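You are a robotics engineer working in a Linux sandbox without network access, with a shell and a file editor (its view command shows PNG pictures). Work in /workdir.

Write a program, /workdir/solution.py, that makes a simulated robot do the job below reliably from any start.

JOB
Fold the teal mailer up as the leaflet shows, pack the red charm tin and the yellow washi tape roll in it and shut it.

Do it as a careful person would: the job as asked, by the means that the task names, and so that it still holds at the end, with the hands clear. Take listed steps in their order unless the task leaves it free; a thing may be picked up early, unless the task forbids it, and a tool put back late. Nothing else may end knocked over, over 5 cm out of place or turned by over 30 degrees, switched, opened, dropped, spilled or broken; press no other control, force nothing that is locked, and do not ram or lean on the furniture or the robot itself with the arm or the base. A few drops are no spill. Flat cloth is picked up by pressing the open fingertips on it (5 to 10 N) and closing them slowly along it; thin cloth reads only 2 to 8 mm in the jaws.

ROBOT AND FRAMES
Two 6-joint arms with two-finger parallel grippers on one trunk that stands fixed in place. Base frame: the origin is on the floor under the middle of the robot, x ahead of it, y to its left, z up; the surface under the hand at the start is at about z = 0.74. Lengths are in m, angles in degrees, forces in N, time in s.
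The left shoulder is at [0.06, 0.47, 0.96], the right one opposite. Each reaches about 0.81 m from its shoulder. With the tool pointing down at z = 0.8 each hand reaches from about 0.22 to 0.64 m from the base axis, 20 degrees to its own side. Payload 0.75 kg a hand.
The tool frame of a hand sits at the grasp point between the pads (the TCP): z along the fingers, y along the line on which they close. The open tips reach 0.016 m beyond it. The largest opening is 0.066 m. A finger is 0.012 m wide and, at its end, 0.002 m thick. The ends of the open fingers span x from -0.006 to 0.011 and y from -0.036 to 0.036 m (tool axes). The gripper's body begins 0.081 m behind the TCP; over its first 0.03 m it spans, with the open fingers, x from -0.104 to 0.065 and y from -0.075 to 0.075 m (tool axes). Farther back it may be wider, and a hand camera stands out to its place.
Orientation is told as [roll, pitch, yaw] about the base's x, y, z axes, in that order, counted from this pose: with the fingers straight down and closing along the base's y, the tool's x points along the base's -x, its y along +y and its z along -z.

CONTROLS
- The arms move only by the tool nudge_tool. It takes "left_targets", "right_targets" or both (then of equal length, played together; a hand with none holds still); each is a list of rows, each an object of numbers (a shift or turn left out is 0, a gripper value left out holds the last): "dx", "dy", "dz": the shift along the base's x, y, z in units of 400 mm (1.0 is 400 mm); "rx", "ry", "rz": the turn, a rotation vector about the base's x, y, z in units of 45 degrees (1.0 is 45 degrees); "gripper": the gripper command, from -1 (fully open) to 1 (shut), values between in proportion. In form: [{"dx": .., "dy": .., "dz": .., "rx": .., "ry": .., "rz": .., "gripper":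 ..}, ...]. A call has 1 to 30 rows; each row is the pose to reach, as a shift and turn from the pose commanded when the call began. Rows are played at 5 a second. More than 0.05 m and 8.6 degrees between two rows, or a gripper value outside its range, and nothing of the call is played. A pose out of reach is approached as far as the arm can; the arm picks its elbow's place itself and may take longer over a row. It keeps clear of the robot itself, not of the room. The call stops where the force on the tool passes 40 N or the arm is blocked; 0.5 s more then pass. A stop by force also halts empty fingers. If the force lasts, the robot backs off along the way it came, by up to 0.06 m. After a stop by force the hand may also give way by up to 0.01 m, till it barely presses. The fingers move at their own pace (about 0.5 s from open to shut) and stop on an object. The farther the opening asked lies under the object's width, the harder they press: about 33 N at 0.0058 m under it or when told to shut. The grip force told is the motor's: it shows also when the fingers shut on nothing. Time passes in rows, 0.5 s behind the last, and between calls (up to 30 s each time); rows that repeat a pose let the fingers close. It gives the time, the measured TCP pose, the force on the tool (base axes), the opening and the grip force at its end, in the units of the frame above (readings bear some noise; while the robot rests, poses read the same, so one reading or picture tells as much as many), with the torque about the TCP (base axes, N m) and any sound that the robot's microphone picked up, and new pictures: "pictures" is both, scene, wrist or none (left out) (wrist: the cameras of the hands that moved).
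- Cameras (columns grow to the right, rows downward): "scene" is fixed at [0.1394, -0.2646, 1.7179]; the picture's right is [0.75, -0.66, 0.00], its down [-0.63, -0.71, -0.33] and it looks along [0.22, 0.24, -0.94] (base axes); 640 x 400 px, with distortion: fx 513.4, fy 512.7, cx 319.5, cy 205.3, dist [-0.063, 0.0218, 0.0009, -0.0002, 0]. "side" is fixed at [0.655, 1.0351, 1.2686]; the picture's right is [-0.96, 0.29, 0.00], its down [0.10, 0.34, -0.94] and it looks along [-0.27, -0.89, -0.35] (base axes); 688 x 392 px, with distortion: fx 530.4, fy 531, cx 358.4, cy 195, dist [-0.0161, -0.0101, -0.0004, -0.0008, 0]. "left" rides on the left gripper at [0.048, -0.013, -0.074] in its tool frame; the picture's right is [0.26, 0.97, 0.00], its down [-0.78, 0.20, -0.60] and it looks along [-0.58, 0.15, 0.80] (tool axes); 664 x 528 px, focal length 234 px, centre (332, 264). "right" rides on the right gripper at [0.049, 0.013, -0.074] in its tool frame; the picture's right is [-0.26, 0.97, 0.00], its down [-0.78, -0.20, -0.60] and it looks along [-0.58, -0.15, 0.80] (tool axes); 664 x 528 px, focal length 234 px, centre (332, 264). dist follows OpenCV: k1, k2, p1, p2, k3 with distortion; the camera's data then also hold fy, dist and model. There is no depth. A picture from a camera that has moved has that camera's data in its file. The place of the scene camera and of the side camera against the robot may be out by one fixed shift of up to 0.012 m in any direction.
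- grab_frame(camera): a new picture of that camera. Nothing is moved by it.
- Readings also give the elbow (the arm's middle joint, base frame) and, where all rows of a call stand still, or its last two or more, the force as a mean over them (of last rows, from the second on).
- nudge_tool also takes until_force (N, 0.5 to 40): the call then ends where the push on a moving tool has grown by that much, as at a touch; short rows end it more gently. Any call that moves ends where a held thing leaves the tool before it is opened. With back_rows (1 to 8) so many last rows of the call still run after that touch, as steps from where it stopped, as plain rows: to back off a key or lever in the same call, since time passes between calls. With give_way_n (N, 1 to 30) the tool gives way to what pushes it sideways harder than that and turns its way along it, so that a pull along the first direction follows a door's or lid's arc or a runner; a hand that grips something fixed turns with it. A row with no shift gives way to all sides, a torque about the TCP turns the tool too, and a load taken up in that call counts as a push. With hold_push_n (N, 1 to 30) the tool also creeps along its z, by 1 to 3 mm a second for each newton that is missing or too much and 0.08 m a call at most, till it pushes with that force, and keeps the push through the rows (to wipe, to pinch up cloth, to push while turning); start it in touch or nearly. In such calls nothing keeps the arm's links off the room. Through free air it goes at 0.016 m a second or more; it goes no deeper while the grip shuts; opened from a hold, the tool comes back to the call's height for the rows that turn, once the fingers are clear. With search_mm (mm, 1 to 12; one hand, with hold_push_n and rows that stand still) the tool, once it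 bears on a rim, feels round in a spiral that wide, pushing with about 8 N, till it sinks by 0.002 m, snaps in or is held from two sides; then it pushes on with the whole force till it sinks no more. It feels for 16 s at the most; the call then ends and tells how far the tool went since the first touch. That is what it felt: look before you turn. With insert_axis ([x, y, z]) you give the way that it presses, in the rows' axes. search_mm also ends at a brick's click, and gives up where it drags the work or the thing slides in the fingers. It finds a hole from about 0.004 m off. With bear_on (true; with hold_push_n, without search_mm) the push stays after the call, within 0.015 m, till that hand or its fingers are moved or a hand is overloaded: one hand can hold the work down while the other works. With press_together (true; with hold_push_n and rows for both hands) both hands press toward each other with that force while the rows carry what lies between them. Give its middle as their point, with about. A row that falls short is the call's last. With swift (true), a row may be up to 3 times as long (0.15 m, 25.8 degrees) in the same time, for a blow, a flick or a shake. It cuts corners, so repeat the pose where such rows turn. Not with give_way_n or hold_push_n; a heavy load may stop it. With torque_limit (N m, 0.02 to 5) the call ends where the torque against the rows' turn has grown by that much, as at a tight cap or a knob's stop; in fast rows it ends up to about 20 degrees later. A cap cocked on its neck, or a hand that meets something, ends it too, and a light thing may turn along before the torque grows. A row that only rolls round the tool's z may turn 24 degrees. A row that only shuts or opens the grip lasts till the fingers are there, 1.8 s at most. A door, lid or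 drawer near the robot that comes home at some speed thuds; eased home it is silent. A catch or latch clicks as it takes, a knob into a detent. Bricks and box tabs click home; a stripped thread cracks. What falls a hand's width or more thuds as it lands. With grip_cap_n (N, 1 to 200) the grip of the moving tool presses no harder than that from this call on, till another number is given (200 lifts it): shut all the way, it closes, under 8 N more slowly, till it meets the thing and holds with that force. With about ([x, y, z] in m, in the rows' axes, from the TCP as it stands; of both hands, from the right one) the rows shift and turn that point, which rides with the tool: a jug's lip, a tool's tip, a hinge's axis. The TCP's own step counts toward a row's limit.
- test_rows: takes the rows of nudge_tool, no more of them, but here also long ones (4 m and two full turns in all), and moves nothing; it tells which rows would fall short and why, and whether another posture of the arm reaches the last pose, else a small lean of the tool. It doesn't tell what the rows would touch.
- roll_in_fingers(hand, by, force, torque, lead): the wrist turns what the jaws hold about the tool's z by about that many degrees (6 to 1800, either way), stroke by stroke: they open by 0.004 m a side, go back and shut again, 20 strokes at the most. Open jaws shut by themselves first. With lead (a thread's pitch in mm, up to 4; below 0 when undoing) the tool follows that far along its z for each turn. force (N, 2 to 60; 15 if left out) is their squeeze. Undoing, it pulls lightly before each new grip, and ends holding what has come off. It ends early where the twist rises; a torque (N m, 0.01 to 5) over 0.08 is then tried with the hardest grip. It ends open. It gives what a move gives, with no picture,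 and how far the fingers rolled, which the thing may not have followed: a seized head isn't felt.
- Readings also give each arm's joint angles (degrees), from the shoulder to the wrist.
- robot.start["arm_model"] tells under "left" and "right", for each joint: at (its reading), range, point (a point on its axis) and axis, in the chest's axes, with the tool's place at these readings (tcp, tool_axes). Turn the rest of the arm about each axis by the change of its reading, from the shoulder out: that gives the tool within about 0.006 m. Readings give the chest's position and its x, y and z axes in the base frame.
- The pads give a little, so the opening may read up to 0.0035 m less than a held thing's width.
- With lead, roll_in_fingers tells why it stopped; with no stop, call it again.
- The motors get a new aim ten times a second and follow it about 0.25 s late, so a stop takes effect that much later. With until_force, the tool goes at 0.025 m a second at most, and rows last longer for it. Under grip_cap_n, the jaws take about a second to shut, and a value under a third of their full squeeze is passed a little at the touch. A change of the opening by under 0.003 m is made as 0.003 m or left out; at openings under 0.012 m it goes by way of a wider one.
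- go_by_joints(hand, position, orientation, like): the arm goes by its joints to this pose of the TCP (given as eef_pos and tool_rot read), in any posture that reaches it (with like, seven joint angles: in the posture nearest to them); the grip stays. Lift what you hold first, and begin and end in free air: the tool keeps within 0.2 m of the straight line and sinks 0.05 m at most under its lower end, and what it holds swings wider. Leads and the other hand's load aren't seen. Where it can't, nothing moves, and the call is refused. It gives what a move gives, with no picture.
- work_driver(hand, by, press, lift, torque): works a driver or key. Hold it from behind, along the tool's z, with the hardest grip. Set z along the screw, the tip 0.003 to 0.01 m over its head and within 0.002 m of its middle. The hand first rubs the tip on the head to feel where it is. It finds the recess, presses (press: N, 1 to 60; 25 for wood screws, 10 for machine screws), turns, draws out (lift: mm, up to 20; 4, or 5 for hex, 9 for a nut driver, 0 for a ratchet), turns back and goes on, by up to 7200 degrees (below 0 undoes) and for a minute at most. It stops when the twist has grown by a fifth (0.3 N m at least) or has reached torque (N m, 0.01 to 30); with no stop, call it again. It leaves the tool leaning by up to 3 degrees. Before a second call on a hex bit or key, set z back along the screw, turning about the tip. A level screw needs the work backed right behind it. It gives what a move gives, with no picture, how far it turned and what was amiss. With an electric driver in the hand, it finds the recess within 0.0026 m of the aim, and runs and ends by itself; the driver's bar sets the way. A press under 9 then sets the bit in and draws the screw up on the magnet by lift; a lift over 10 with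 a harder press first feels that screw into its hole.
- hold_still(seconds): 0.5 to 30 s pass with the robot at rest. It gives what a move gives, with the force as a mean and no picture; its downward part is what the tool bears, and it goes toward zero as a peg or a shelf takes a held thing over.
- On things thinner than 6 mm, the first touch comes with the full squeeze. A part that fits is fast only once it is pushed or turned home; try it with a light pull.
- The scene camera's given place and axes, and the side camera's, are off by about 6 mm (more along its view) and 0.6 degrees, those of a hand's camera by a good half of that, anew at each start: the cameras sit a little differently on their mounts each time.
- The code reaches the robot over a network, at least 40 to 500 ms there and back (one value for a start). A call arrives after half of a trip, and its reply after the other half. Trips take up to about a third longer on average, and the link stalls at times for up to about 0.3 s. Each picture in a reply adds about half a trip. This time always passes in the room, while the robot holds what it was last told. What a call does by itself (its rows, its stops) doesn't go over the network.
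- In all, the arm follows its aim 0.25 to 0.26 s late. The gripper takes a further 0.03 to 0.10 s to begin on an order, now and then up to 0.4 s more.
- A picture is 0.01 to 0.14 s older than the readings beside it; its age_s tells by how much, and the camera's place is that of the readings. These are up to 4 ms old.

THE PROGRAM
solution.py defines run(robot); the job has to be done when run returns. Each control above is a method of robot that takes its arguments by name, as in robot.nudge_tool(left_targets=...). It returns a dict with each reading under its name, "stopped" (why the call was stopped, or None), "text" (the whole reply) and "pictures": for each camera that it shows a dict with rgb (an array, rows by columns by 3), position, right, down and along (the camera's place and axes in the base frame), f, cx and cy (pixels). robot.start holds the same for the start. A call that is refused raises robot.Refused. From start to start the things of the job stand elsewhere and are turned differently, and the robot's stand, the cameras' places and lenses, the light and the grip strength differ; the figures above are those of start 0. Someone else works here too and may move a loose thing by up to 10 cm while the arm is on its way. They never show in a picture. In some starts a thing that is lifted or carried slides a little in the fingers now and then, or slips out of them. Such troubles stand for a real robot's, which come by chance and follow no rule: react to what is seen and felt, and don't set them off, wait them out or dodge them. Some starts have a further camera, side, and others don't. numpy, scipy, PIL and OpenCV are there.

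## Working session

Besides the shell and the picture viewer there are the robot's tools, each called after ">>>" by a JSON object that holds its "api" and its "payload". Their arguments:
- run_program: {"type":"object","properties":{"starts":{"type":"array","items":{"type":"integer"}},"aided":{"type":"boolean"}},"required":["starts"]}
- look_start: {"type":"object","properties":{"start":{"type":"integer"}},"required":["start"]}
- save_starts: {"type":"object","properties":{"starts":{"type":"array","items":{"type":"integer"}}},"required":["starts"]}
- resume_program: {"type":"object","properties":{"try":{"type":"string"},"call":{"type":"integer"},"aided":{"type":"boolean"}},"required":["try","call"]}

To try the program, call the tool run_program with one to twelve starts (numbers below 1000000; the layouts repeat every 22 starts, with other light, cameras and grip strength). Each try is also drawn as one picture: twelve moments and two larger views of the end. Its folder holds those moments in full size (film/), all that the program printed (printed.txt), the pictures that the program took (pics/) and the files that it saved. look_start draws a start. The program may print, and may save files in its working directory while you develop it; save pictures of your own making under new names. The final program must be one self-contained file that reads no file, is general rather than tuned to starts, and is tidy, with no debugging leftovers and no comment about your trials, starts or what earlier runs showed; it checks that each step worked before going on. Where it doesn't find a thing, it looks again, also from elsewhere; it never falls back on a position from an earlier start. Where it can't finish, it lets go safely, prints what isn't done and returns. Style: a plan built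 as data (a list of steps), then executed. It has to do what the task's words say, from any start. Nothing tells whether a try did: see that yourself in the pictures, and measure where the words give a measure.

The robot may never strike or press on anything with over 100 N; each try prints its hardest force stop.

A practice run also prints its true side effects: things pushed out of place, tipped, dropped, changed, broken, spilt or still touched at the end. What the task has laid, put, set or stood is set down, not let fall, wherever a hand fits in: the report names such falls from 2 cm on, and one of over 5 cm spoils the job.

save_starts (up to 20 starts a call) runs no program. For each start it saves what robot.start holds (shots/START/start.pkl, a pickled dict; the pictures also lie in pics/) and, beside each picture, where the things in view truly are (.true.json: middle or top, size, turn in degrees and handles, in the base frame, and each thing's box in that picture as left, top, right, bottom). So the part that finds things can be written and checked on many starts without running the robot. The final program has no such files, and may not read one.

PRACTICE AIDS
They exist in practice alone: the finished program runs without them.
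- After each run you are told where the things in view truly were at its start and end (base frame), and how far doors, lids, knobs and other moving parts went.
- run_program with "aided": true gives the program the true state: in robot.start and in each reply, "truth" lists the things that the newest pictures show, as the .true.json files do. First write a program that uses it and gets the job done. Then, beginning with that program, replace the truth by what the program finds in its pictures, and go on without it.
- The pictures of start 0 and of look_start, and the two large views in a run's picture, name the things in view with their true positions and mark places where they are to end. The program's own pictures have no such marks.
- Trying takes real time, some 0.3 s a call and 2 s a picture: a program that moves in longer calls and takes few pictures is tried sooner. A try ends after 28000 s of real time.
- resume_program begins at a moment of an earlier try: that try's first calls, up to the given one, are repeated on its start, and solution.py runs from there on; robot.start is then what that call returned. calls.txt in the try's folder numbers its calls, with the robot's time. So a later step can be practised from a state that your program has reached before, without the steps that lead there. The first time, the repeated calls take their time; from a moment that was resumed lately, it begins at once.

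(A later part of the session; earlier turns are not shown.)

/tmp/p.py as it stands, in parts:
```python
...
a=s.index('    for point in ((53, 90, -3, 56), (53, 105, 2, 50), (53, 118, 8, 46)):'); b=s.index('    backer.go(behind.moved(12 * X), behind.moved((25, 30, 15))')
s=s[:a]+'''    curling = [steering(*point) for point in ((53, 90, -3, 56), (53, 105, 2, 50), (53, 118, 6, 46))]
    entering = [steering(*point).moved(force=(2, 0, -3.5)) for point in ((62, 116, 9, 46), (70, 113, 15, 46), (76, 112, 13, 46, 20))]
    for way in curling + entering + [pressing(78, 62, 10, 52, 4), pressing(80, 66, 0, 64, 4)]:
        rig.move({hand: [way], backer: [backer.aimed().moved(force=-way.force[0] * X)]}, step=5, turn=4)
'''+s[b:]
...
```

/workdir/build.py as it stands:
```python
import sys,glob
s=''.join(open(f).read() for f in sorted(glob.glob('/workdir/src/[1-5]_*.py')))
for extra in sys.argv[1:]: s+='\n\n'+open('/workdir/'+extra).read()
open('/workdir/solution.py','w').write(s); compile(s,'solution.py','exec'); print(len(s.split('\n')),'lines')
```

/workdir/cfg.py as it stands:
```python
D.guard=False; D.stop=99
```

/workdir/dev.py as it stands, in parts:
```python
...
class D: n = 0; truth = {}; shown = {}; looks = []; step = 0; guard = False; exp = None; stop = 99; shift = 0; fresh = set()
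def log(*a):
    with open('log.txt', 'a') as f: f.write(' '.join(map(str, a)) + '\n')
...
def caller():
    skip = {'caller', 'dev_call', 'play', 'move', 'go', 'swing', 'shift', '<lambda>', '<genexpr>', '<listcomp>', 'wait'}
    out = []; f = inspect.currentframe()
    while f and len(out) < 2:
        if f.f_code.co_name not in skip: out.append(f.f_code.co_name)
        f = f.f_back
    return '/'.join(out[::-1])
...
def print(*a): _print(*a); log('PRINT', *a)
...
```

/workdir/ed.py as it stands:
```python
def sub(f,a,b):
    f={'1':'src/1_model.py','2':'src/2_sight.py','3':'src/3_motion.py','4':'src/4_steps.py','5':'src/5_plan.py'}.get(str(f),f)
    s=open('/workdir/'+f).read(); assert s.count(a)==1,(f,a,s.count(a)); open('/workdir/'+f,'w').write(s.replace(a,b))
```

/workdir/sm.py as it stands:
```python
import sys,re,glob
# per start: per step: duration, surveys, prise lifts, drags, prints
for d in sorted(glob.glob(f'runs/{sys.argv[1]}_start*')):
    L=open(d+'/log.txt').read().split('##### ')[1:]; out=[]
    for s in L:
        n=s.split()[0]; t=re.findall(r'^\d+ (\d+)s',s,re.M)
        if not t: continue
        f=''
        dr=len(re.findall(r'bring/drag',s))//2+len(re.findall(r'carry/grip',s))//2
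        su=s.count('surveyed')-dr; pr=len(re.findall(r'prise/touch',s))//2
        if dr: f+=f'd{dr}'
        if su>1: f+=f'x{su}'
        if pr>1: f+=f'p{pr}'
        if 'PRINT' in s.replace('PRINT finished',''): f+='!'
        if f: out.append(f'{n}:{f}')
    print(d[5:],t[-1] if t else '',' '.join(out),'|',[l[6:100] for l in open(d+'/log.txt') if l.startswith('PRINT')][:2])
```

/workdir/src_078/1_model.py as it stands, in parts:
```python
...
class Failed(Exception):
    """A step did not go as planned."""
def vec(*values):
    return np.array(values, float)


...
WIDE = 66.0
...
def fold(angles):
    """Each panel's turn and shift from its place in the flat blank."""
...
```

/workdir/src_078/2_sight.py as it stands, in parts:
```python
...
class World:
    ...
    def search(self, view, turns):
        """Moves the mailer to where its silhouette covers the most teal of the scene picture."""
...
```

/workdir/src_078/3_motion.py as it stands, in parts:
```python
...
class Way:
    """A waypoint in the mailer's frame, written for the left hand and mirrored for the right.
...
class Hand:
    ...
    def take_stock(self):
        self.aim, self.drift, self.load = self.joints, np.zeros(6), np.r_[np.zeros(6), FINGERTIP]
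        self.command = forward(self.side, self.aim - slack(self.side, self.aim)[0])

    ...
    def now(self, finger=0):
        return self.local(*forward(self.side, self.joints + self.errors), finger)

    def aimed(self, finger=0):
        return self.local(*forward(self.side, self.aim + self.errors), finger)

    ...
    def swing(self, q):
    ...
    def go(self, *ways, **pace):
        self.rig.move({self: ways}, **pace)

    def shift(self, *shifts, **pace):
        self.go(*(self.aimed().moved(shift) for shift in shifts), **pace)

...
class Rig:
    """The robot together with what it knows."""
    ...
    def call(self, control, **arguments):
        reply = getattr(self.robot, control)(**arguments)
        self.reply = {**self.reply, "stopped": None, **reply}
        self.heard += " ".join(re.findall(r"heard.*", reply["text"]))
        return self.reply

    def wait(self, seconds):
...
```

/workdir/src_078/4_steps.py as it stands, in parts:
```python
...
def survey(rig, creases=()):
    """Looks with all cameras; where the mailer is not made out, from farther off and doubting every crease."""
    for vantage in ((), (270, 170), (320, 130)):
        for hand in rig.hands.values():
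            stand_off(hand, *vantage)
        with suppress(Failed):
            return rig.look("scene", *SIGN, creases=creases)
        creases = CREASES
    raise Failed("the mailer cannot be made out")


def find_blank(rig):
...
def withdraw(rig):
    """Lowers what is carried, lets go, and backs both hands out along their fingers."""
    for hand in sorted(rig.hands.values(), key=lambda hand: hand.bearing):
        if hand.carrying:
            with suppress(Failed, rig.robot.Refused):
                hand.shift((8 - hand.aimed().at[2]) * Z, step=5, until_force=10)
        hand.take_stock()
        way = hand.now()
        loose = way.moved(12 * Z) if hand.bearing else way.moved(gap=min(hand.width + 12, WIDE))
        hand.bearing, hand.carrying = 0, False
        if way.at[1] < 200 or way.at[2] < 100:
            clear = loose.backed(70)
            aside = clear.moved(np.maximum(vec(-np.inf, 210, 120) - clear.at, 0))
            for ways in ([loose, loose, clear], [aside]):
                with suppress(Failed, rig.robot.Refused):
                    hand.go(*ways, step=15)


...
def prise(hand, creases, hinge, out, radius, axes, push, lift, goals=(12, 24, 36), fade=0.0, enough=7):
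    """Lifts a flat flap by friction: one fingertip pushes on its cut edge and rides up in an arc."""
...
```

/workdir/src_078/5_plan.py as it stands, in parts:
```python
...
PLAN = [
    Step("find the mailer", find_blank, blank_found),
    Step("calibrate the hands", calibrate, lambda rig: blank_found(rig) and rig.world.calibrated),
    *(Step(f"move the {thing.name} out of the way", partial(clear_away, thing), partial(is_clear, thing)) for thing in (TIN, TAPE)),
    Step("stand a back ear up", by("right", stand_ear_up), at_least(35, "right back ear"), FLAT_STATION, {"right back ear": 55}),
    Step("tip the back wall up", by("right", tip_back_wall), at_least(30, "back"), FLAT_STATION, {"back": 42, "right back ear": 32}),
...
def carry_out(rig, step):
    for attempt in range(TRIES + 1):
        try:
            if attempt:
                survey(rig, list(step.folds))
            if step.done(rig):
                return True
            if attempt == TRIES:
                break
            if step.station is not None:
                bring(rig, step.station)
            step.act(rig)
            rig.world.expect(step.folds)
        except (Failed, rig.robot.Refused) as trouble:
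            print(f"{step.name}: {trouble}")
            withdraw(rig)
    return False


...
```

```bash
cd /workdir && cat > an10.py <<'E'
import re,glob,sys
for d in sorted(sum((glob.glob(f'runs/{r}_start*') for r in sys.argv[1:]),[])):
    A={}; out=[]; seq=None
    for l in open(d+'/log.txt'):
        if 'LOOK' in l:
            if seq:
                c=side; m=[re.search(rf'{k}{c}=(-?\d+)',l) for k in 'oti']
                est=sum(int(x[1]) for x in m if x)
                out.append(f"{c}:"+'/'.join(str(x) for x in seq[1:5])+f">{seq[-1]}(est{est})"); seq=None
            continue
        for k,v in re.findall(r'(\w+)=(-?\d+)',l): A[k]=int(v)
        if 'raise_side/prise' in l and 'jump' not in l:
            side='L' if re.search(r'l:e\S+ w66',l) else 'R'
            seq=(seq or [])+[A.get('t'+side,0)+A.get('i'+side,0)]
            if len(seq)==1: first=True
        if 'prise/touch' in l and seq: seq=[]
    print(d[5:],' '.join(out[:4]))
E
python3 an10.py 070 076 079
```

```text
070_start12 L:10/24/37/55>16(est17) R:9/21/35/51>15(est13)
070_start14 L:8/26/31/50>15(est16) R:8/18/37/51>14(est16)
070_start15 L:8/20/38/50>16(est17) R:8/24/37/53>17(est16)
070_start16 L:8/20/30/11>11(est12) R:8/24/35/49>14(est14)
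070_start17 R:11/20/30/0>0(est0) R:8/20/32/50>12(est12)
070_start18 L:6/24/37/55>16(est16) R:8/20/36/55>15(est15)
070_start2 L:8/26/37/56>17(est17) R:8/18/26/49>13(est13)
070_start20 L:10/21/37/51>16(est15) R:8/20/36/51>14(est12)
070_start21 L:8/22/35/53>13(est16) R:9/20/31/51>13(est12)
070_start9 L:8/23/36/52>13(est15) R:8/24/37/51>14(est14)
076_start22 
076_start23 
076_start25 L:8/21/37/52>17(est16) R:8/18/26/5>5(est5) R:21/33/39/50>17(est15)
076_start26 L:8/22/38/52>16(est15) R:8/20/36/53>14(est15)
076_start27 L:8/22/35/52>17(est18) R:8/26/38/52>16(est16)
076_start28 L:8/23/37/53>15(est15) R:8/20/32/50>14(est14)
076_start29 L:8/24/38/51>14(est15) R:8/21/30/50>12(est12)
076_start30 L:8/22/36/52>17(est14) R:9/22/38/52>16(est15)
076_start32 L:8/22/34/50>12(est14) R:10/22/34/51>12(est13)
076_start33 L:8/20/32/49>12(est14) R:8/24/37/50>13(est13)
079_start100 L:14/22/38/9>9(est9) L:29/29/36/41>11(est16) R:9/20/30/42>10(est10) R:24/31/34/42>11(est10)
079_start101 L:8/24/39/56>15(est14) R:8/22/36/55>15(est14)
079_start102 L:8/24/38/54>17(est18) R:8/20/39/54>18(est17)
079_start103 L:8/22/37/54>17(est16) R:8/24/38/52>17(est16)
079_start104 L:8/26/39/56>17(est16) R:8/24/38/52>19(est17)
079_start105 L:8/20/32/52>15(est14) R:9/20/31/40>8(est8) R:22/27/28/37>8(est7) R:23/29/29/38>9(est7)
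079_start106 L:8/25/36/54>16(est16) R:8/21/34/50>14(est16)
079_start107 L:8/26/38/54>16(est15) R:8/19/31/42>9(est10)
079_start108 L:8/20/38/51>14(est15) R:11/20/31/50>13(est11)
079_start109 L:8/26/38/55>17(est18) R:9/22/33/53>18(est17)
```

```bash
cd /workdir && python3 - <<'E'
import sys; sys.path.insert(0,'/workdir')
from ed import sub
sub(4,'''def prise(hand, creases, hinge, out, radius, axes, push, lift, goals=(12, 24, 36), fade=0.0, enough=7):
    """Lifts a flat flap by friction: one fingertip pushes on its cut edge and rides up in an arc."""
    rig, finger = hand.rig, WIDE / 2 * np.sign(axes[:, 1] @ out)
    beside = Way(vec(*hinge, 0) + (radius + 9) * out, axes, WIDE, finger)
''','''def prise(hand, creases, hinge, out, radius, axes, push, lift, goals=(12, 24, 36), fade=0.0):
    """Lifts a flat flap by friction, till it leaves room for a fingertip: that pushes on its cut edge and rides up in an arc."""
    rig, finger, edge = hand.rig, WIDE / 2 * np.sign(axes[:, 1] @ out), vec(*hinge, 0) + radius * out
    beside = Way(edge + 9 * out, axes, WIDE, finger)
''')
sub(4,'''        if sum(rig.world.angles[name] for name in creases) > enough:
''','''        R, t = fold(rig.world.angles)[creases[0]]
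        if (R @ hand.mirror @ edge + t)[2] > 7:
''')
sub(4,"(12, 24, 36, 50), 1 / 120, 10)","(12, 24, 36, 50), 1 / 120)")
E
grep -l "not in the fingers" runs/0[5-7]*/log.txt; grep -h "^PRINT" runs/0{64,66,70,76,79}_start*/log.txt | grep -v finished | cut -c1-110 | sort | uniq -c | sort -rn | head -30; for d in runs/0{70,76,79}_start*; do echo -n "$(grep -E 'fetch/grip|pack |/pack|set_down ' $d/log.txt | grep -o ' w[0-9]* ' | tr -d '\n ' | sed 's/w/ /g') | "; echo; done | sort | uniq -c | sort -rn | head -24
```

```text
runs/070_start12/log.txt
runs/076_start22/log.txt
     11 PRINT raise the front wall: the front would not come off the table
      6 PRINT tuck the lid in: the mailer is not seen where it should be
      3 PRINT pack the red charm tin: the mailer cannot be made out
      3 PRINT move the yellow washi tape roll out of the way: left hand out of reach, approached as far as the arm can
      3 PRINT Not done: raise the front wall
      2 PRINT shut the lid: the right arm did not take up its posture
      2 PRINT shut the lid: stopped in row 7 (left hand): the force on the tool passed its limit at 40 N (the readings
      2 PRINT move the yellow washi tape roll out of the way: the yellow washi tape roll is not in the fingers
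      1 PRINT tip the back wall up: left hand out of reach, approached as far as the arm can: row 9 (row 9: the arm wo
      1 PRINT tip the back wall up: left hand out of reach, approached as far as the arm can: row 4 (row 4: the arm wo
      1 PRINT shut the lid: the mailer is not seen where it should be
      1 PRINT roll the right side wall in: the right inner would not come off the table
      1 PRINT raise the front wall: stopped in row 6 (left hand): the force on the tool passed its limit at 40 N (the 
      1 PRINT pack the red charm tin: right hand out of reach, approached as far as the arm can: row 14 (row 14: joint
      1 PRINT Not done: tuck the lid in
      1 PRINT Not done: tip the back wall up
      1 PRINT Not done: shut the lid
      1 PRINT Not done: pack the red charm tin
      1 PRINT Not done: move the yellow washi tape roll out of the way
     12  47 47 47 47 47 47 57 10 10 10 10 20 | 
     11  10 10 47 47 47 47 57 10 10 10 10 20 | 
      3  47 47 47 47 57 10 10 10 10 20 | 
      1  10 10 | 
      1  10 10 47 47 47 47 57 11 11 10 10 20 | 
      1  0 | 
      1  0 10 10 47 47 47 47 57 10 10 10 10 20 | 
```

```bash
cd /workdir && cat > an11.py <<'E'
import re,glob,sys
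for d in sorted(sum((glob.glob(f'runs/{r}_start*') for r in sys.argv[1:]),[])):
    last=None; step=None; out=[]; prev=''
    for l in open(d+'/log.txt'):
        if l.startswith('#####'): step=l.split()[1]
        m=re.search(r'\| (-?\d+),(-?\d+),(-?\d+) ',l)
        if 'LOOK' in l: last=None
        if m:
            p=[int(x) for x in m.groups()]
            if step not in('0',) and last and max(abs(p[0]-last[0]),abs(p[1]-last[1]))>22 and not re.search('drag|carry/|bring/',l+prev): out.append(f"{step}:{l.split()[2]}:{p}")
            last=p; prev=l
    if out: print(d[5:],out[:4])
E
python3 an11.py 064 066 070 076 077 079; sed -n '/^37[3-9] /p;/^38[0-3] /p' runs/079_start105/log.txt | cut -c1-140
```

```text
064_start0 ['12:carry_out/pack:[-71, 32, -45]', '12:carry_out/pack:[-85, 89, -25]']
066_start16 ['17:carry_out/shut_lid:[-37, 0, -3]']
070_start14 ['17:carry_out/shut_lid:[-40, -3, 0]', '17:carry_out/shut_lid:[-43, -2, 0]']
070_start18 ['17:carry_out/shut_lid:[-36, -1, -2]', '17:carry_out/shut_lid:[-40, 6, -1]']
373 733s raise_side/prise l:e(-5,-8,0) w0 15N r:e(1,0,0) w66 11N | -6,-4,0  | oR=0 tR=9 iR=-0 
374 736s carry_out/withdraw l:e(-5,-8,0) w0 16N r:e(0,1,4) w66 6N | -6,-4,0  |  
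375 737s carry_out/withdraw l:e(-5,-8,0) w0 17N r:e(0,1,5) w66 6N | -6,-4,0  |  
376 739s carry_out/withdraw l:e(-5,24,-32) w0 10N | -10,11,0  |  
377 743s carry_out/withdraw l:e(-5,22,-32) w0 8N | -13,33,-3  |  
378 745s stand_off/jump left | -13,33,-3  |  
379 747s stand_off/grip l:e(0,-1,1) w66 2N | -13,33,-3  |  
380 750s stand_off/jump right | -13,33,-3  |  
383 LOOK slr 404,38,-2 err [7.4, 5.9, 0.6] ag [0.85, 0.81, 0.83] 8.3s oR=3(0) tR=-14(9) iR=20(-0)
```

```bash
cd /workdir && python3 - <<'E'
import sys; sys.path.insert(0,'/workdir')
from ed import sub
sub(3,'''        reply = getattr(self.robot, control)(**arguments)
''','''        try:
            reply = getattr(self.robot, control)(**arguments)
        except self.robot.Refused as refusal:
            raise Failed(refusal) from refusal
''')
sub(4,'''            with suppress(Failed, rig.robot.Refused):
                hand.shift((8 - hand.aimed().at[2]) * Z, step=5, until_force=10)
        hand.take_stock()
        way = hand.now()
''','''            with suppress(Failed):
                hand.shift((8 - hand.aimed().at[2]) * Z, step=5, until_force=10)
        with suppress(Failed):
            hand.swing(hand.joints)
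        way = hand.now()
''')
sub(4,'''                with suppress(Failed, rig.robot.Refused):
                    hand.go(*ways, step=15)''','''                with suppress(Failed):
                    hand.go(*ways, step=15)''')
sub(5,"except (Failed, rig.robot.Refused) as trouble:","except Failed as trouble:")
E
grep -n "Refused" src/*.py
cat > x3.py <<'E'
import random
def exp(rig):
    start = int(os.getcwd().split('_start')[-1]); rnd = random.Random(start)
    COUNT = {4: 13, 5: 4, 6: 4, 7: 15, 8: 12, 9: 12, 10: 6, 11: 34, 12: 34, 13: 7, 14: 7, 15: 4, 16: 9, 17: 9, 18: 15}
    st = dict(left=None, armed=set())
    for k, step in enumerate(PLAN):
        def act(rig, a=step.act, k=k):
            if k in COUNT and k not in st['armed']:
                st['armed'].add(k); st['left'] = 'look' if start % 2 == 0 else rnd.randint(1, COUNT[k])
            try: a(rig)
            finally: st['left'] = None
        step.act = act
    _play, _lk = Rig.play, Rig.look
    def play(self, paths, options):
        _play(self, paths, options)
        if isinstance(st['left'], int):
            st['left'] -= 1
            if st['left'] == 0: st['left'] = None; raise Failed('INJECTED ' + caller())
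    def look(self, *a, **k):
        if st['left'] == 'look': st['left'] = None; raise Failed('INJECTED look ' + caller())
        _lk(self, *a, **k)
    Rig.play, Rig.look = play, look
    return True
D.exp = exp
E
python3 build.py dev.py cfg.py x3.py
```

```text
src/3_motion.py:160:        except self.robot.Refused as refusal:
1623 lines
```

>>> {"api": "run_program", "payload": {"starts": [112,113,115], "aided": true}}

```text
start 112: the program ran to its end; ended at 1324 s after 753 calls; force stops 0; side effects: none; picture: runs/080_start112/film.png
truly, at the start (base frame, m): teal mailer middle [0.384, -0.106, 0.741], turned -102.0 degrees; red charm tin middle [0.483, -0.411, 0.749], turned -72.0 degrees; teal mailer inside top [0.387, -0.107, 0.743], turned -102.0 degrees; yellow washi tape roll middle [0.436, 0.234, 0.748], turned -87.0 degrees; teal mailer right wall top middle [0.352, -0.254, 0.741], turned to 0.0 degrees (shut 90.0, open 0.0); teal mailer right outer wall middle [0.359, -0.221, 0.741], turned to -0.0 degrees (shut 90.0, open 0.0); teal mailer right inner wall middle [0.346, -0.285, 0.741], turned to 0.0 degrees (shut 90.0, open 0.0); teal mailer right front ear middle [0.278, -0.196, 0.741], turned to -0.0 degrees (shut 90.0, open 0.0); teal mailer right back ear middle [0.444, -0.231, 0.741], turned to 0.0 degrees (shut 90.0, open 0.0); teal mailer left front ear middle [0.323, 0.019, 0.741], turned to -0.0 degrees (shut 90.0, open 0.0); teal mailer left inner wall middle [0.421, 0.073, 0.741], turned to 0.0 degrees (shut 90.0, open 0.0); teal mailer left wall top middle [0.415, 0.042, 0.741], turned to 0.0 degrees (shut 90.0, open 0.0); teal mailer left outer wall middle [0.408, 0.01, 0.741], turned to -0.0 degrees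 (shut 90.0, open 0.0); teal mailer front wall middle [0.3, -0.088, 0.741], turned to 0.0 degrees (shut 90.0, open 0.0); teal mailer back wall middle [0.468, -0.124, 0.741], turned to -0.0 degrees (shut 90.0, open 0.0); teal mailer right lid wing middle [0.531, -0.238, 0.741], turned to 0.0 degrees (shut 90.0, open 0.0)
truly, at the end (base frame, m): teal mailer middle [0.366, 0.002, 0.741], turned -85.0 degrees; red charm tin middle [0.373, -0.029, 0.752], turned 8.0 degrees; teal mailer inside top [0.37, 0.003, 0.743], turned -85.0 degrees; yellow washi tape roll middle [0.362, 0.035, 0.751], turned -69.0 degrees; teal mailer left wall top middle [0.358, 0.087, 0.8], turned to 91.0 degrees (shut 90.0, open 0.0); teal mailer right wall top middle [0.373, -0.083, 0.8], turned to 93.3 degrees (shut 90.0, open 0.0); teal mailer left outer wall middle [0.358, 0.09, 0.771], turned to 89.5 degrees (shut 90.0, open 0.0); teal mailer right outer wall middle [0.374, -0.086, 0.771], turned to 89.5 degrees (shut 90.0, open 0.0); teal mailer right front ear middle [0.342, -0.085, 0.77], turned to 89.5 degrees (shut 90.0, open 0.0); teal mailer left inner wall middle [0.358, 0.083, 0.771], turned to 88.3 degrees (shut 90.0, open 0.0); teal mailer left back ear middle [0.389, 0.09, 0.769], turned to 89.5 degrees (shut 90.0, open 0.0); teal mailer left lid wing middle [0.359, 0.077, 0.777], turned to 94.0 degrees (shut 90.0, open 0.0); teal mailer left front ear middle [0.326, 0.084, 0.77], turned to 89.5 degrees (shut 90.0, open 0.0); teal mailer right inner wall middle [0.373, -0.079, 0.771], turned to 86.0 degrees (shut 90.0, open 0.0); teal mailer right lid wing middle [0.373, -0.073, 0.777], turned to 92.5 degrees (shut 90.0, open 0.0); teal mailer right back ear middle [0.404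, -0.08, 0.769], turned to 89.5 degrees (shut 90.0, open 0.0)
truly, parts that move: teal mailer right wall top turns from 90 (shut) to 0 (open) degrees: 0 at the start, -0.6 to 99.5 on the way, 93.3 at the end; teal mailer right outer wall turns from 90 (shut) to 0 (open) degrees: -0 at the start, -0.1 to 90.5 on the way, 89.5 at the end; teal mailer right inner wall turns from 90 (shut) to 0 (open) degrees: 0 at the start, 0 to 105 on the way, 86 at the end; teal mailer right front ear turns from 90 (shut) to 0 (open) degrees: -0 at the start, -27.9 to 158.2 on the way, 89.5 at the end; teal mailer right back ear turns from 90 (shut) to 0 (open) degrees: 0 at the start, -23.9 to 147 on the way, 89.5 at the end; teal mailer left front ear turns from 90 (shut) to 0 (open) degrees: -0 at the start, -31.8 to 161.4 on the way, 89.5 at the end; teal mailer left inner wall turns from 90 (shut) to 0 (open) degrees: 0 at the start, -1.5 to 110.2 on the way, 88.3 at the end; teal mailer left wall top turns from 90 (shut) to 0 (open) degrees: 0 at the start, -0.6 to 98.6 on the way, 91 at the end
stand a back ear up: INJECTED look prise/look
tip the back wall up: INJECTED look take_flap/look
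raise the back wall: INJECTED look take_flap/look
raise the front wall: INJECTED look prise/look
fold the right ears in: INJECTED look fold_ear/look
fold the left ears in: INJECTED look fold_ear/look
roll the left side wall in: INJECTED look prise/look
roll the right side wall in: INJECTED look prise/look
pack the red charm tin: INJECTED look pack/look
pack the yellow washi tape roll: INJECTED look pack/look
crease the tuck flap: INJECTED look take_flap/look
fold the left wing in: INJECTED look fold_wing/look
fold the right wing in: INJECTED look fold_wing/look
tuck the lid in: INJECTED look shut_lid/look
finished

start 113: the program ran to its end; ended at 1397 s after 850 calls; force stops 0; side effects: none; picture: runs/080_start113/film.png
truly, at the start (base frame, m): teal mailer middle [0.296, 0.089, 0.741], turned -107.0 degrees; red charm tin middle [0.403, -0.214, 0.749], turned -123.0 degrees; teal mailer inside top [0.3, 0.087, 0.743], turned -107.0 degrees; yellow washi tape roll middle [0.453, 0.402, 0.748], turned -103.0 degrees; teal mailer right back ear middle [0.344, -0.042, 0.741], turned to 0.0 degrees (shut 90.0, open 0.0); teal mailer right lid wing middle [0.43, -0.057, 0.741], turned to 0.0 degrees (shut 90.0, open 0.0); teal mailer right wall top middle [0.251, -0.055, 0.741], turned to 0.0 degrees (shut 90.0, open 0.0); teal mailer right outer wall middle [0.261, -0.024, 0.741], turned to -0.0 degrees (shut 90.0, open 0.0); teal mailer right inner wall middle [0.241, -0.086, 0.741], turned to 0.0 degrees (shut 90.0, open 0.0); teal mailer back wall middle [0.378, 0.063, 0.741], turned to -0.0 degrees (shut 90.0, open 0.0); teal mailer lid middle [0.459, 0.037, 0.741], turned to -0.0 degrees (shut 90.0, open 0.0); teal mailer right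 front ear middle [0.183, 0.009, 0.741], turned to -0.0 degrees (shut 90.0, open 0.0); teal mailer left inner wall middle [0.351, 0.263, 0.741], turned to 0.0 degrees (shut 90.0, open 0.0); teal mailer left wall top middle [0.342, 0.232, 0.741], turned to 0.0 degrees (shut 90.0, open 0.0); teal mailer left outer wall middle [0.332, 0.201, 0.741], turned to -0.0 degrees (shut 90.0, open 0.0); teal mailer tuck flap middle [0.536, 0.013, 0.741], turned to -0.0 degrees (shut 90.0, open 0.0)
truly, at the end (base frame, m): teal mailer middle [0.397, 0.018, 0.741], turned -57.0 degrees; red charm tin middle [0.396, 0.027, 0.752], turned 41.0 degrees; teal mailer inside top [0.4, 0.02, 0.743], turned -57.0 degrees; yellow washi tape roll middle [0.361, 0.061, 0.751], turned -73.0 degrees; teal mailer left lid wing middle [0.354, 0.082, 0.819], turned to 89.7 degrees (shut 90.0, open 0.0); teal mailer left wall top middle [0.351, 0.089, 0.8], turned to 90.8 degrees (shut 90.0, open 0.0); teal mailer left back ear middle [0.377, 0.106, 0.769], turned to 89.5 degrees (shut 90.0, open 0.0); teal mailer left outer wall middle [0.349, 0.092, 0.771], turned to 89.5 degrees (shut 90.0, open 0.0); teal mailer left inner wall middle [0.353, 0.086, 0.771], turned to 88.5 degrees (shut 90.0, open 0.0); teal mailer right lid wing middle [0.437, -0.047, 0.819], turned to 92.5 degrees (shut 90.0, open 0.0); teal mailer left front ear middle [0.324, 0.072, 0.769], turned to 89.5 degrees (shut 90.0, open 0.0); teal mailer lid middle [0.408, 0.025, 0.835], turned to 49.6 degrees (shut 90.0, open 0.0); teal mailer right wall top middle [0.443, -0.054, 0.8], turned to 91.6 degrees (shut 90.0, open 0.0); teal mailer right front ear middle [0.417, -0.071, 0.769], turned to 89.5 degrees (shut 90.0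, open 0.0); teal mailer tuck flap middle [0.351, -0.012, 0.863], turned to 53.7 degrees (shut 90.0, open 0.0); teal mailer right outer wall middle [0.445, -0.057, 0.771], turned to 89.5 degrees (shut 90.0, open 0.0)
truly, parts that move: teal mailer right back ear turns from 90 (shut) to 0 (open) degrees: 0 at the start, -24.3 to 146.6 on the way, 89.5 at the end; teal mailer right lid wing turns from 90 (shut) to 0 (open) degrees: 0 at the start, 0 to 158.7 on the way, 92.5 at the end; teal mailer right wall top turns from 90 (shut) to 0 (open) degrees: 0 at the start, -0.8 to 99.6 on the way, 91.6 at the end; teal mailer right outer wall turns from 90 (shut) to 0 (open) degrees: -0 at the start, -0.1 to 90.5 on the way, 89.5 at the end; teal mailer right inner wall turns from 90 (shut) to 0 (open) degrees: 0 at the start, -1.6 to 105.8 on the way, 87.7 at the end; teal mailer back wall turns from 90 (shut) to 0 (open) degrees: -0 at the start, -0 to 146 on the way, 91.2 at the end; teal mailer lid turns from 90 (shut) to 0 (open) degrees: -0 at the start, -3.9 to 80.7 on the way, 49.6 at the end; teal mailer right front ear turns from 90 (shut) to 0 (open) degrees: -0 at the start, -32.6 to 159.8 on the way, 89.5 at the end
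stand a back ear up: INJECTED stand_ear_up/hold_down
tip the back wall up: INJECTED act/tip_back_wall
raise the back wall: INJECTED raise_back_wall/take_flap
raise the front wall: INJECTED raise_front_wall/prise
fold the right ears in: INJECTED fold_ears/fold_ear
fold the left ears in: INJECTED fold_ears/fold_ear
straighten the walls: INJECTED hold/touch
roll the left side wall in: INJECTED fold_side/latch_side
roll the right side wall in: INJECTED hold/touch
pack the red charm tin: INJECTED set_down/grip
pack the yellow washi tape roll: INJECTED pack/fetch
crease the tuck flap: INJECTED act/crease_tuck
fold the left wing in: INJECTED hold/touch
fold the right wing in: INJECTED act/fold_wing
tuck the lid in: INJECTED act/shut_lid
tuck the lid in: the mailer is not seen where it should be
tuck the lid in: the mailer is not seen where it should be
Not done: tuck the lid in

start 115: the program ran to its end; ended at 1318 s after 784 calls; force stops 0; side effects: none; picture: runs/080_start115/film.png
truly, at the start (base frame, m): teal mailer middle [0.373, 0.094, 0.741], turned -82.0 degrees; red charm tin middle [0.394, -0.19, 0.749], turned -86.0 degrees; teal mailer inside top [0.377, 0.095, 0.743], turned -82.0 degrees; yellow washi tape roll middle [0.438, 0.4, 0.748], turned -90.0 degrees; teal mailer right wall top middle [0.394, -0.055, 0.741], turned to 0.0 degrees (shut 90.0, open 0.0); teal mailer right front ear middle [0.305, -0.027, 0.741], turned to -0.0 degrees (shut 90.0, open 0.0); teal mailer right inner wall middle [0.399, -0.087, 0.741], turned to 0.0 degrees (shut 90.0, open 0.0); teal mailer right outer wall middle [0.39, -0.023, 0.741], turned to -0.0 degrees (shut 90.0, open 0.0); teal mailer right back ear middle [0.472, -0.003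, 0.741], turned to 0.0 degrees (shut 90.0, open 0.0); teal mailer front wall middle [0.288, 0.082, 0.741], turned to 0.0 degrees (shut 90.0, open 0.0); teal mailer back wall middle [0.458, 0.106, 0.741], turned to -0.0 degrees (shut 90.0, open 0.0); teal mailer right lid wing middle [0.556, 0.021, 0.741], turned to 0.0 degrees (shut 90.0, open 0.0); teal mailer left inner wall middle [0.347, 0.275, 0.741], turned to 0.0 degrees (shut 90.0, open 0.0); teal mailer left wall top middle [0.352, 0.243, 0.741], turned to 0.0 degrees (shut 90.0, open 0.0); teal mailer left back ear middle [0.441, 0.215, 0.741], turned to 0.0 degrees (shut 90.0, open 0.0); teal mailer left outer wall middle [0.356, 0.211, 0.741], turned to -0.0 degrees (shut 90.0, open 0.0)
truly, at the end (base frame, m): teal mailer middle [0.372, 0.0, 0.741], turned -86.0 degrees; red charm tin middle [0.381, -0.032, 0.752], turned 10.0 degrees; teal mailer inside top [0.376, 0.001, 0.743], turned -86.0 degrees; yellow washi tape roll middle [0.37, 0.035, 0.751], turned -78.0 degrees; teal mailer left wall top middle [0.366, 0.085, 0.8], turned to 90.6 degrees (shut 90.0, open 0.0); teal mailer right wall top middle [0.379, -0.085, 0.8], turned to 93.0 degrees (shut 90.0, open 0.0); teal mailer left outer wall middle [0.365, 0.089, 0.771], turned to 89.5 degrees (shut 90.0, open 0.0); teal mailer right front ear middle [0.347, -0.087, 0.77], turned to 89.5 degrees (shut 90.0, open 0.0); teal mailer left inner wall middle [0.366, 0.081, 0.771], turned to 88.7 degrees (shut 90.0, open 0.0); teal mailer right outer wall middle [0.379, -0.088, 0.771], turned to 89.5 degrees (shut 90.0, open 0.0); teal mailer left front ear middle [0.334, 0.083, 0.77], turned to 89.5 degrees (shut 90.0, open 0.0); teal mailer left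 lid wing middle [0.367, 0.076, 0.777], turned to 93.3 degrees (shut 90.0, open 0.0); teal mailer left back ear middle [0.397, 0.087, 0.769], turned to 89.5 degrees (shut 90.0, open 0.0); teal mailer right inner wall middle [0.378, -0.081, 0.771], turned to 86.3 degrees (shut 90.0, open 0.0); teal mailer right lid wing middle [0.379, -0.076, 0.776], turned to 90.4 degrees (shut 90.0, open 0.0); teal mailer right back ear middle [0.41, -0.082, 0.769], turned to 89.5 degrees (shut 90.0, open 0.0)
truly, parts that move: teal mailer right wall top turns from 90 (shut) to 0 (open) degrees: 0 at the start, -0.5 to 99.6 on the way, 93 at the end; teal mailer right front ear turns from 90 (shut) to 0 (open) degrees: -0 at the start, -36.8 to 160.6 on the way, 89.5 at the end; teal mailer right inner wall turns from 90 (shut) to 0 (open) degrees: 0 at the start, 0 to 106.4 on the way, 86.3 at the end; teal mailer right outer wall turns from 90 (shut) to 0 (open) degrees: -0 at the start, -0.1 to 90.5 on the way, 89.5 at the end; teal mailer right back ear turns from 90 (shut) to 0 (open) degrees: 0 at the start, -24.3 to 146.6 on the way, 89.5 at the end; teal mailer front wall turns from 90 (shut) to 0 (open) degrees: 0 at the start, 0 to 148.9 on the way, 89.4 at the end; teal mailer back wall turns from 90 (shut) to 0 (open) degrees: -0 at the start, -0 to 146 on the way, 91 at the end; teal mailer right lid wing turns from 90 (shut) to 0 (open) degrees: 0 at the start, 0 to 155.5 on the way, 90.4 at the end
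stand a back ear up: INJECTED prise/touch
tip the back wall up: INJECTED take_flap/grip
raise the back wall: INJECTED raise_back_wall/take_flap
raise the front wall: INJECTED raise_front_wall/prise
fold the right ears in: INJECTED hold/touch
fold the left ears in: INJECTED fold_ears/fold_ear
straighten the walls: INJECTED act/straighten_walls
roll the left side wall in: INJECTED roll_side/rolling
roll the right side wall in: INJECTED roll_side/rolling
pack the red charm tin: INJECTED pack/set_down
pack the yellow washi tape roll: INJECTED pack/fetch
crease the tuck flap: INJECTED act/crease_tuck
fold the left wing in: INJECTED act/fold_wing
fold the right wing in: INJECTED fold_wing/grip
tuck the lid in: INJECTED act/shut_lid
finished
```

```bash
cd /workdir && python3 sm.py 080 | cut -c1-200; python3 an11.py 080
```

```text
080_start112  4:d4! 5:x2! 6:d1x2! 7:x2! 8:x2! 9:x2! 11:x2! 12:d1x2! 13:d1x2! 14:x2! 15:x2! 16:x2! 17:x2! 18:x2! | ['stand a back ear up: INJECTED look prise/look\n', 'tip the back wall up: INJECTED lo
080_start113 1397 4:d1x2! 5:d1x2! 6:d1x2! 7:x2p2! 8:d1! 9:x2! 10:x2! 11:d1x2! 12:x2p2! 13:d1! 14:x2! 15:! 16:d1x2! 17:d1x2! 18:x4! | ['stand a back ear up: INJECTED stand_ear_up/hold_down\n', 'tip the
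080_start115 1318 4:d3p2! 5:x2! 6:d1x2! 7:x2p2! 8:d1x2! 9:x2! 10:x2! 11:x2! 12:d1x2! 13:d1! 14:x2! 15:! 16:x2! 17:! 18:! | ['stand a back ear up: INJECTED prise/touch\n', 'tip the back wall up: INJECT
080_start113 ['5:carry_out/withdraw:[-5, -59, -3]', '5:carry_out/withdraw:[-4, -103, -3]']
```

```bash
cd /workdir && ls && wc -l src/*.py && cat build.py
```

```text
an10.py
an11.py
an4.py
an5.py
an6.py
an7.py
an8.py
an9.py
bm.py
build.py
cfg.py
dev.py
dry.py
dry2.py
dry3.py
dv.py
e30.py
e31.py
e32.py
e33.py
e34.py
e35.py
e36.py
e37.py
e38.py
e39.py
e40.py
e41.py
e42.py
ed.py
ev.py
geo.py
hand.py
kin.py
kinlib.py
lg.sh
lib4.py
model.py
mont.py
old
opt.py
p_.py
pics
res.py
resume.txt
runs
shots
sl.py
sm.py
smoke.py
solution.py
src
src_063
src_064
src_066
src_070
src_076
src_078
st.sh
start0
steps.py
t.py
util.py
v
vis0.py
x1.py
x2.py
x3.py
  264 src/1_model.py
  330 src/2_sight.py
  227 src/3_motion.py
  591 src/4_steps.py
   84 src/5_plan.py
 1496 total
import sys,glob
s=''.join(open(f).read() for f in sorted(glob.glob('/workdir/src/[1-5]_*.py')))
for extra in sys.argv[1:]: s+='\n\n'+open('/workdir/'+extra).read()
open('/workdir/solution.py','w').write(s); compile(s,'solution.py','exec'); print(len(s.split('\n')),'lines')
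```

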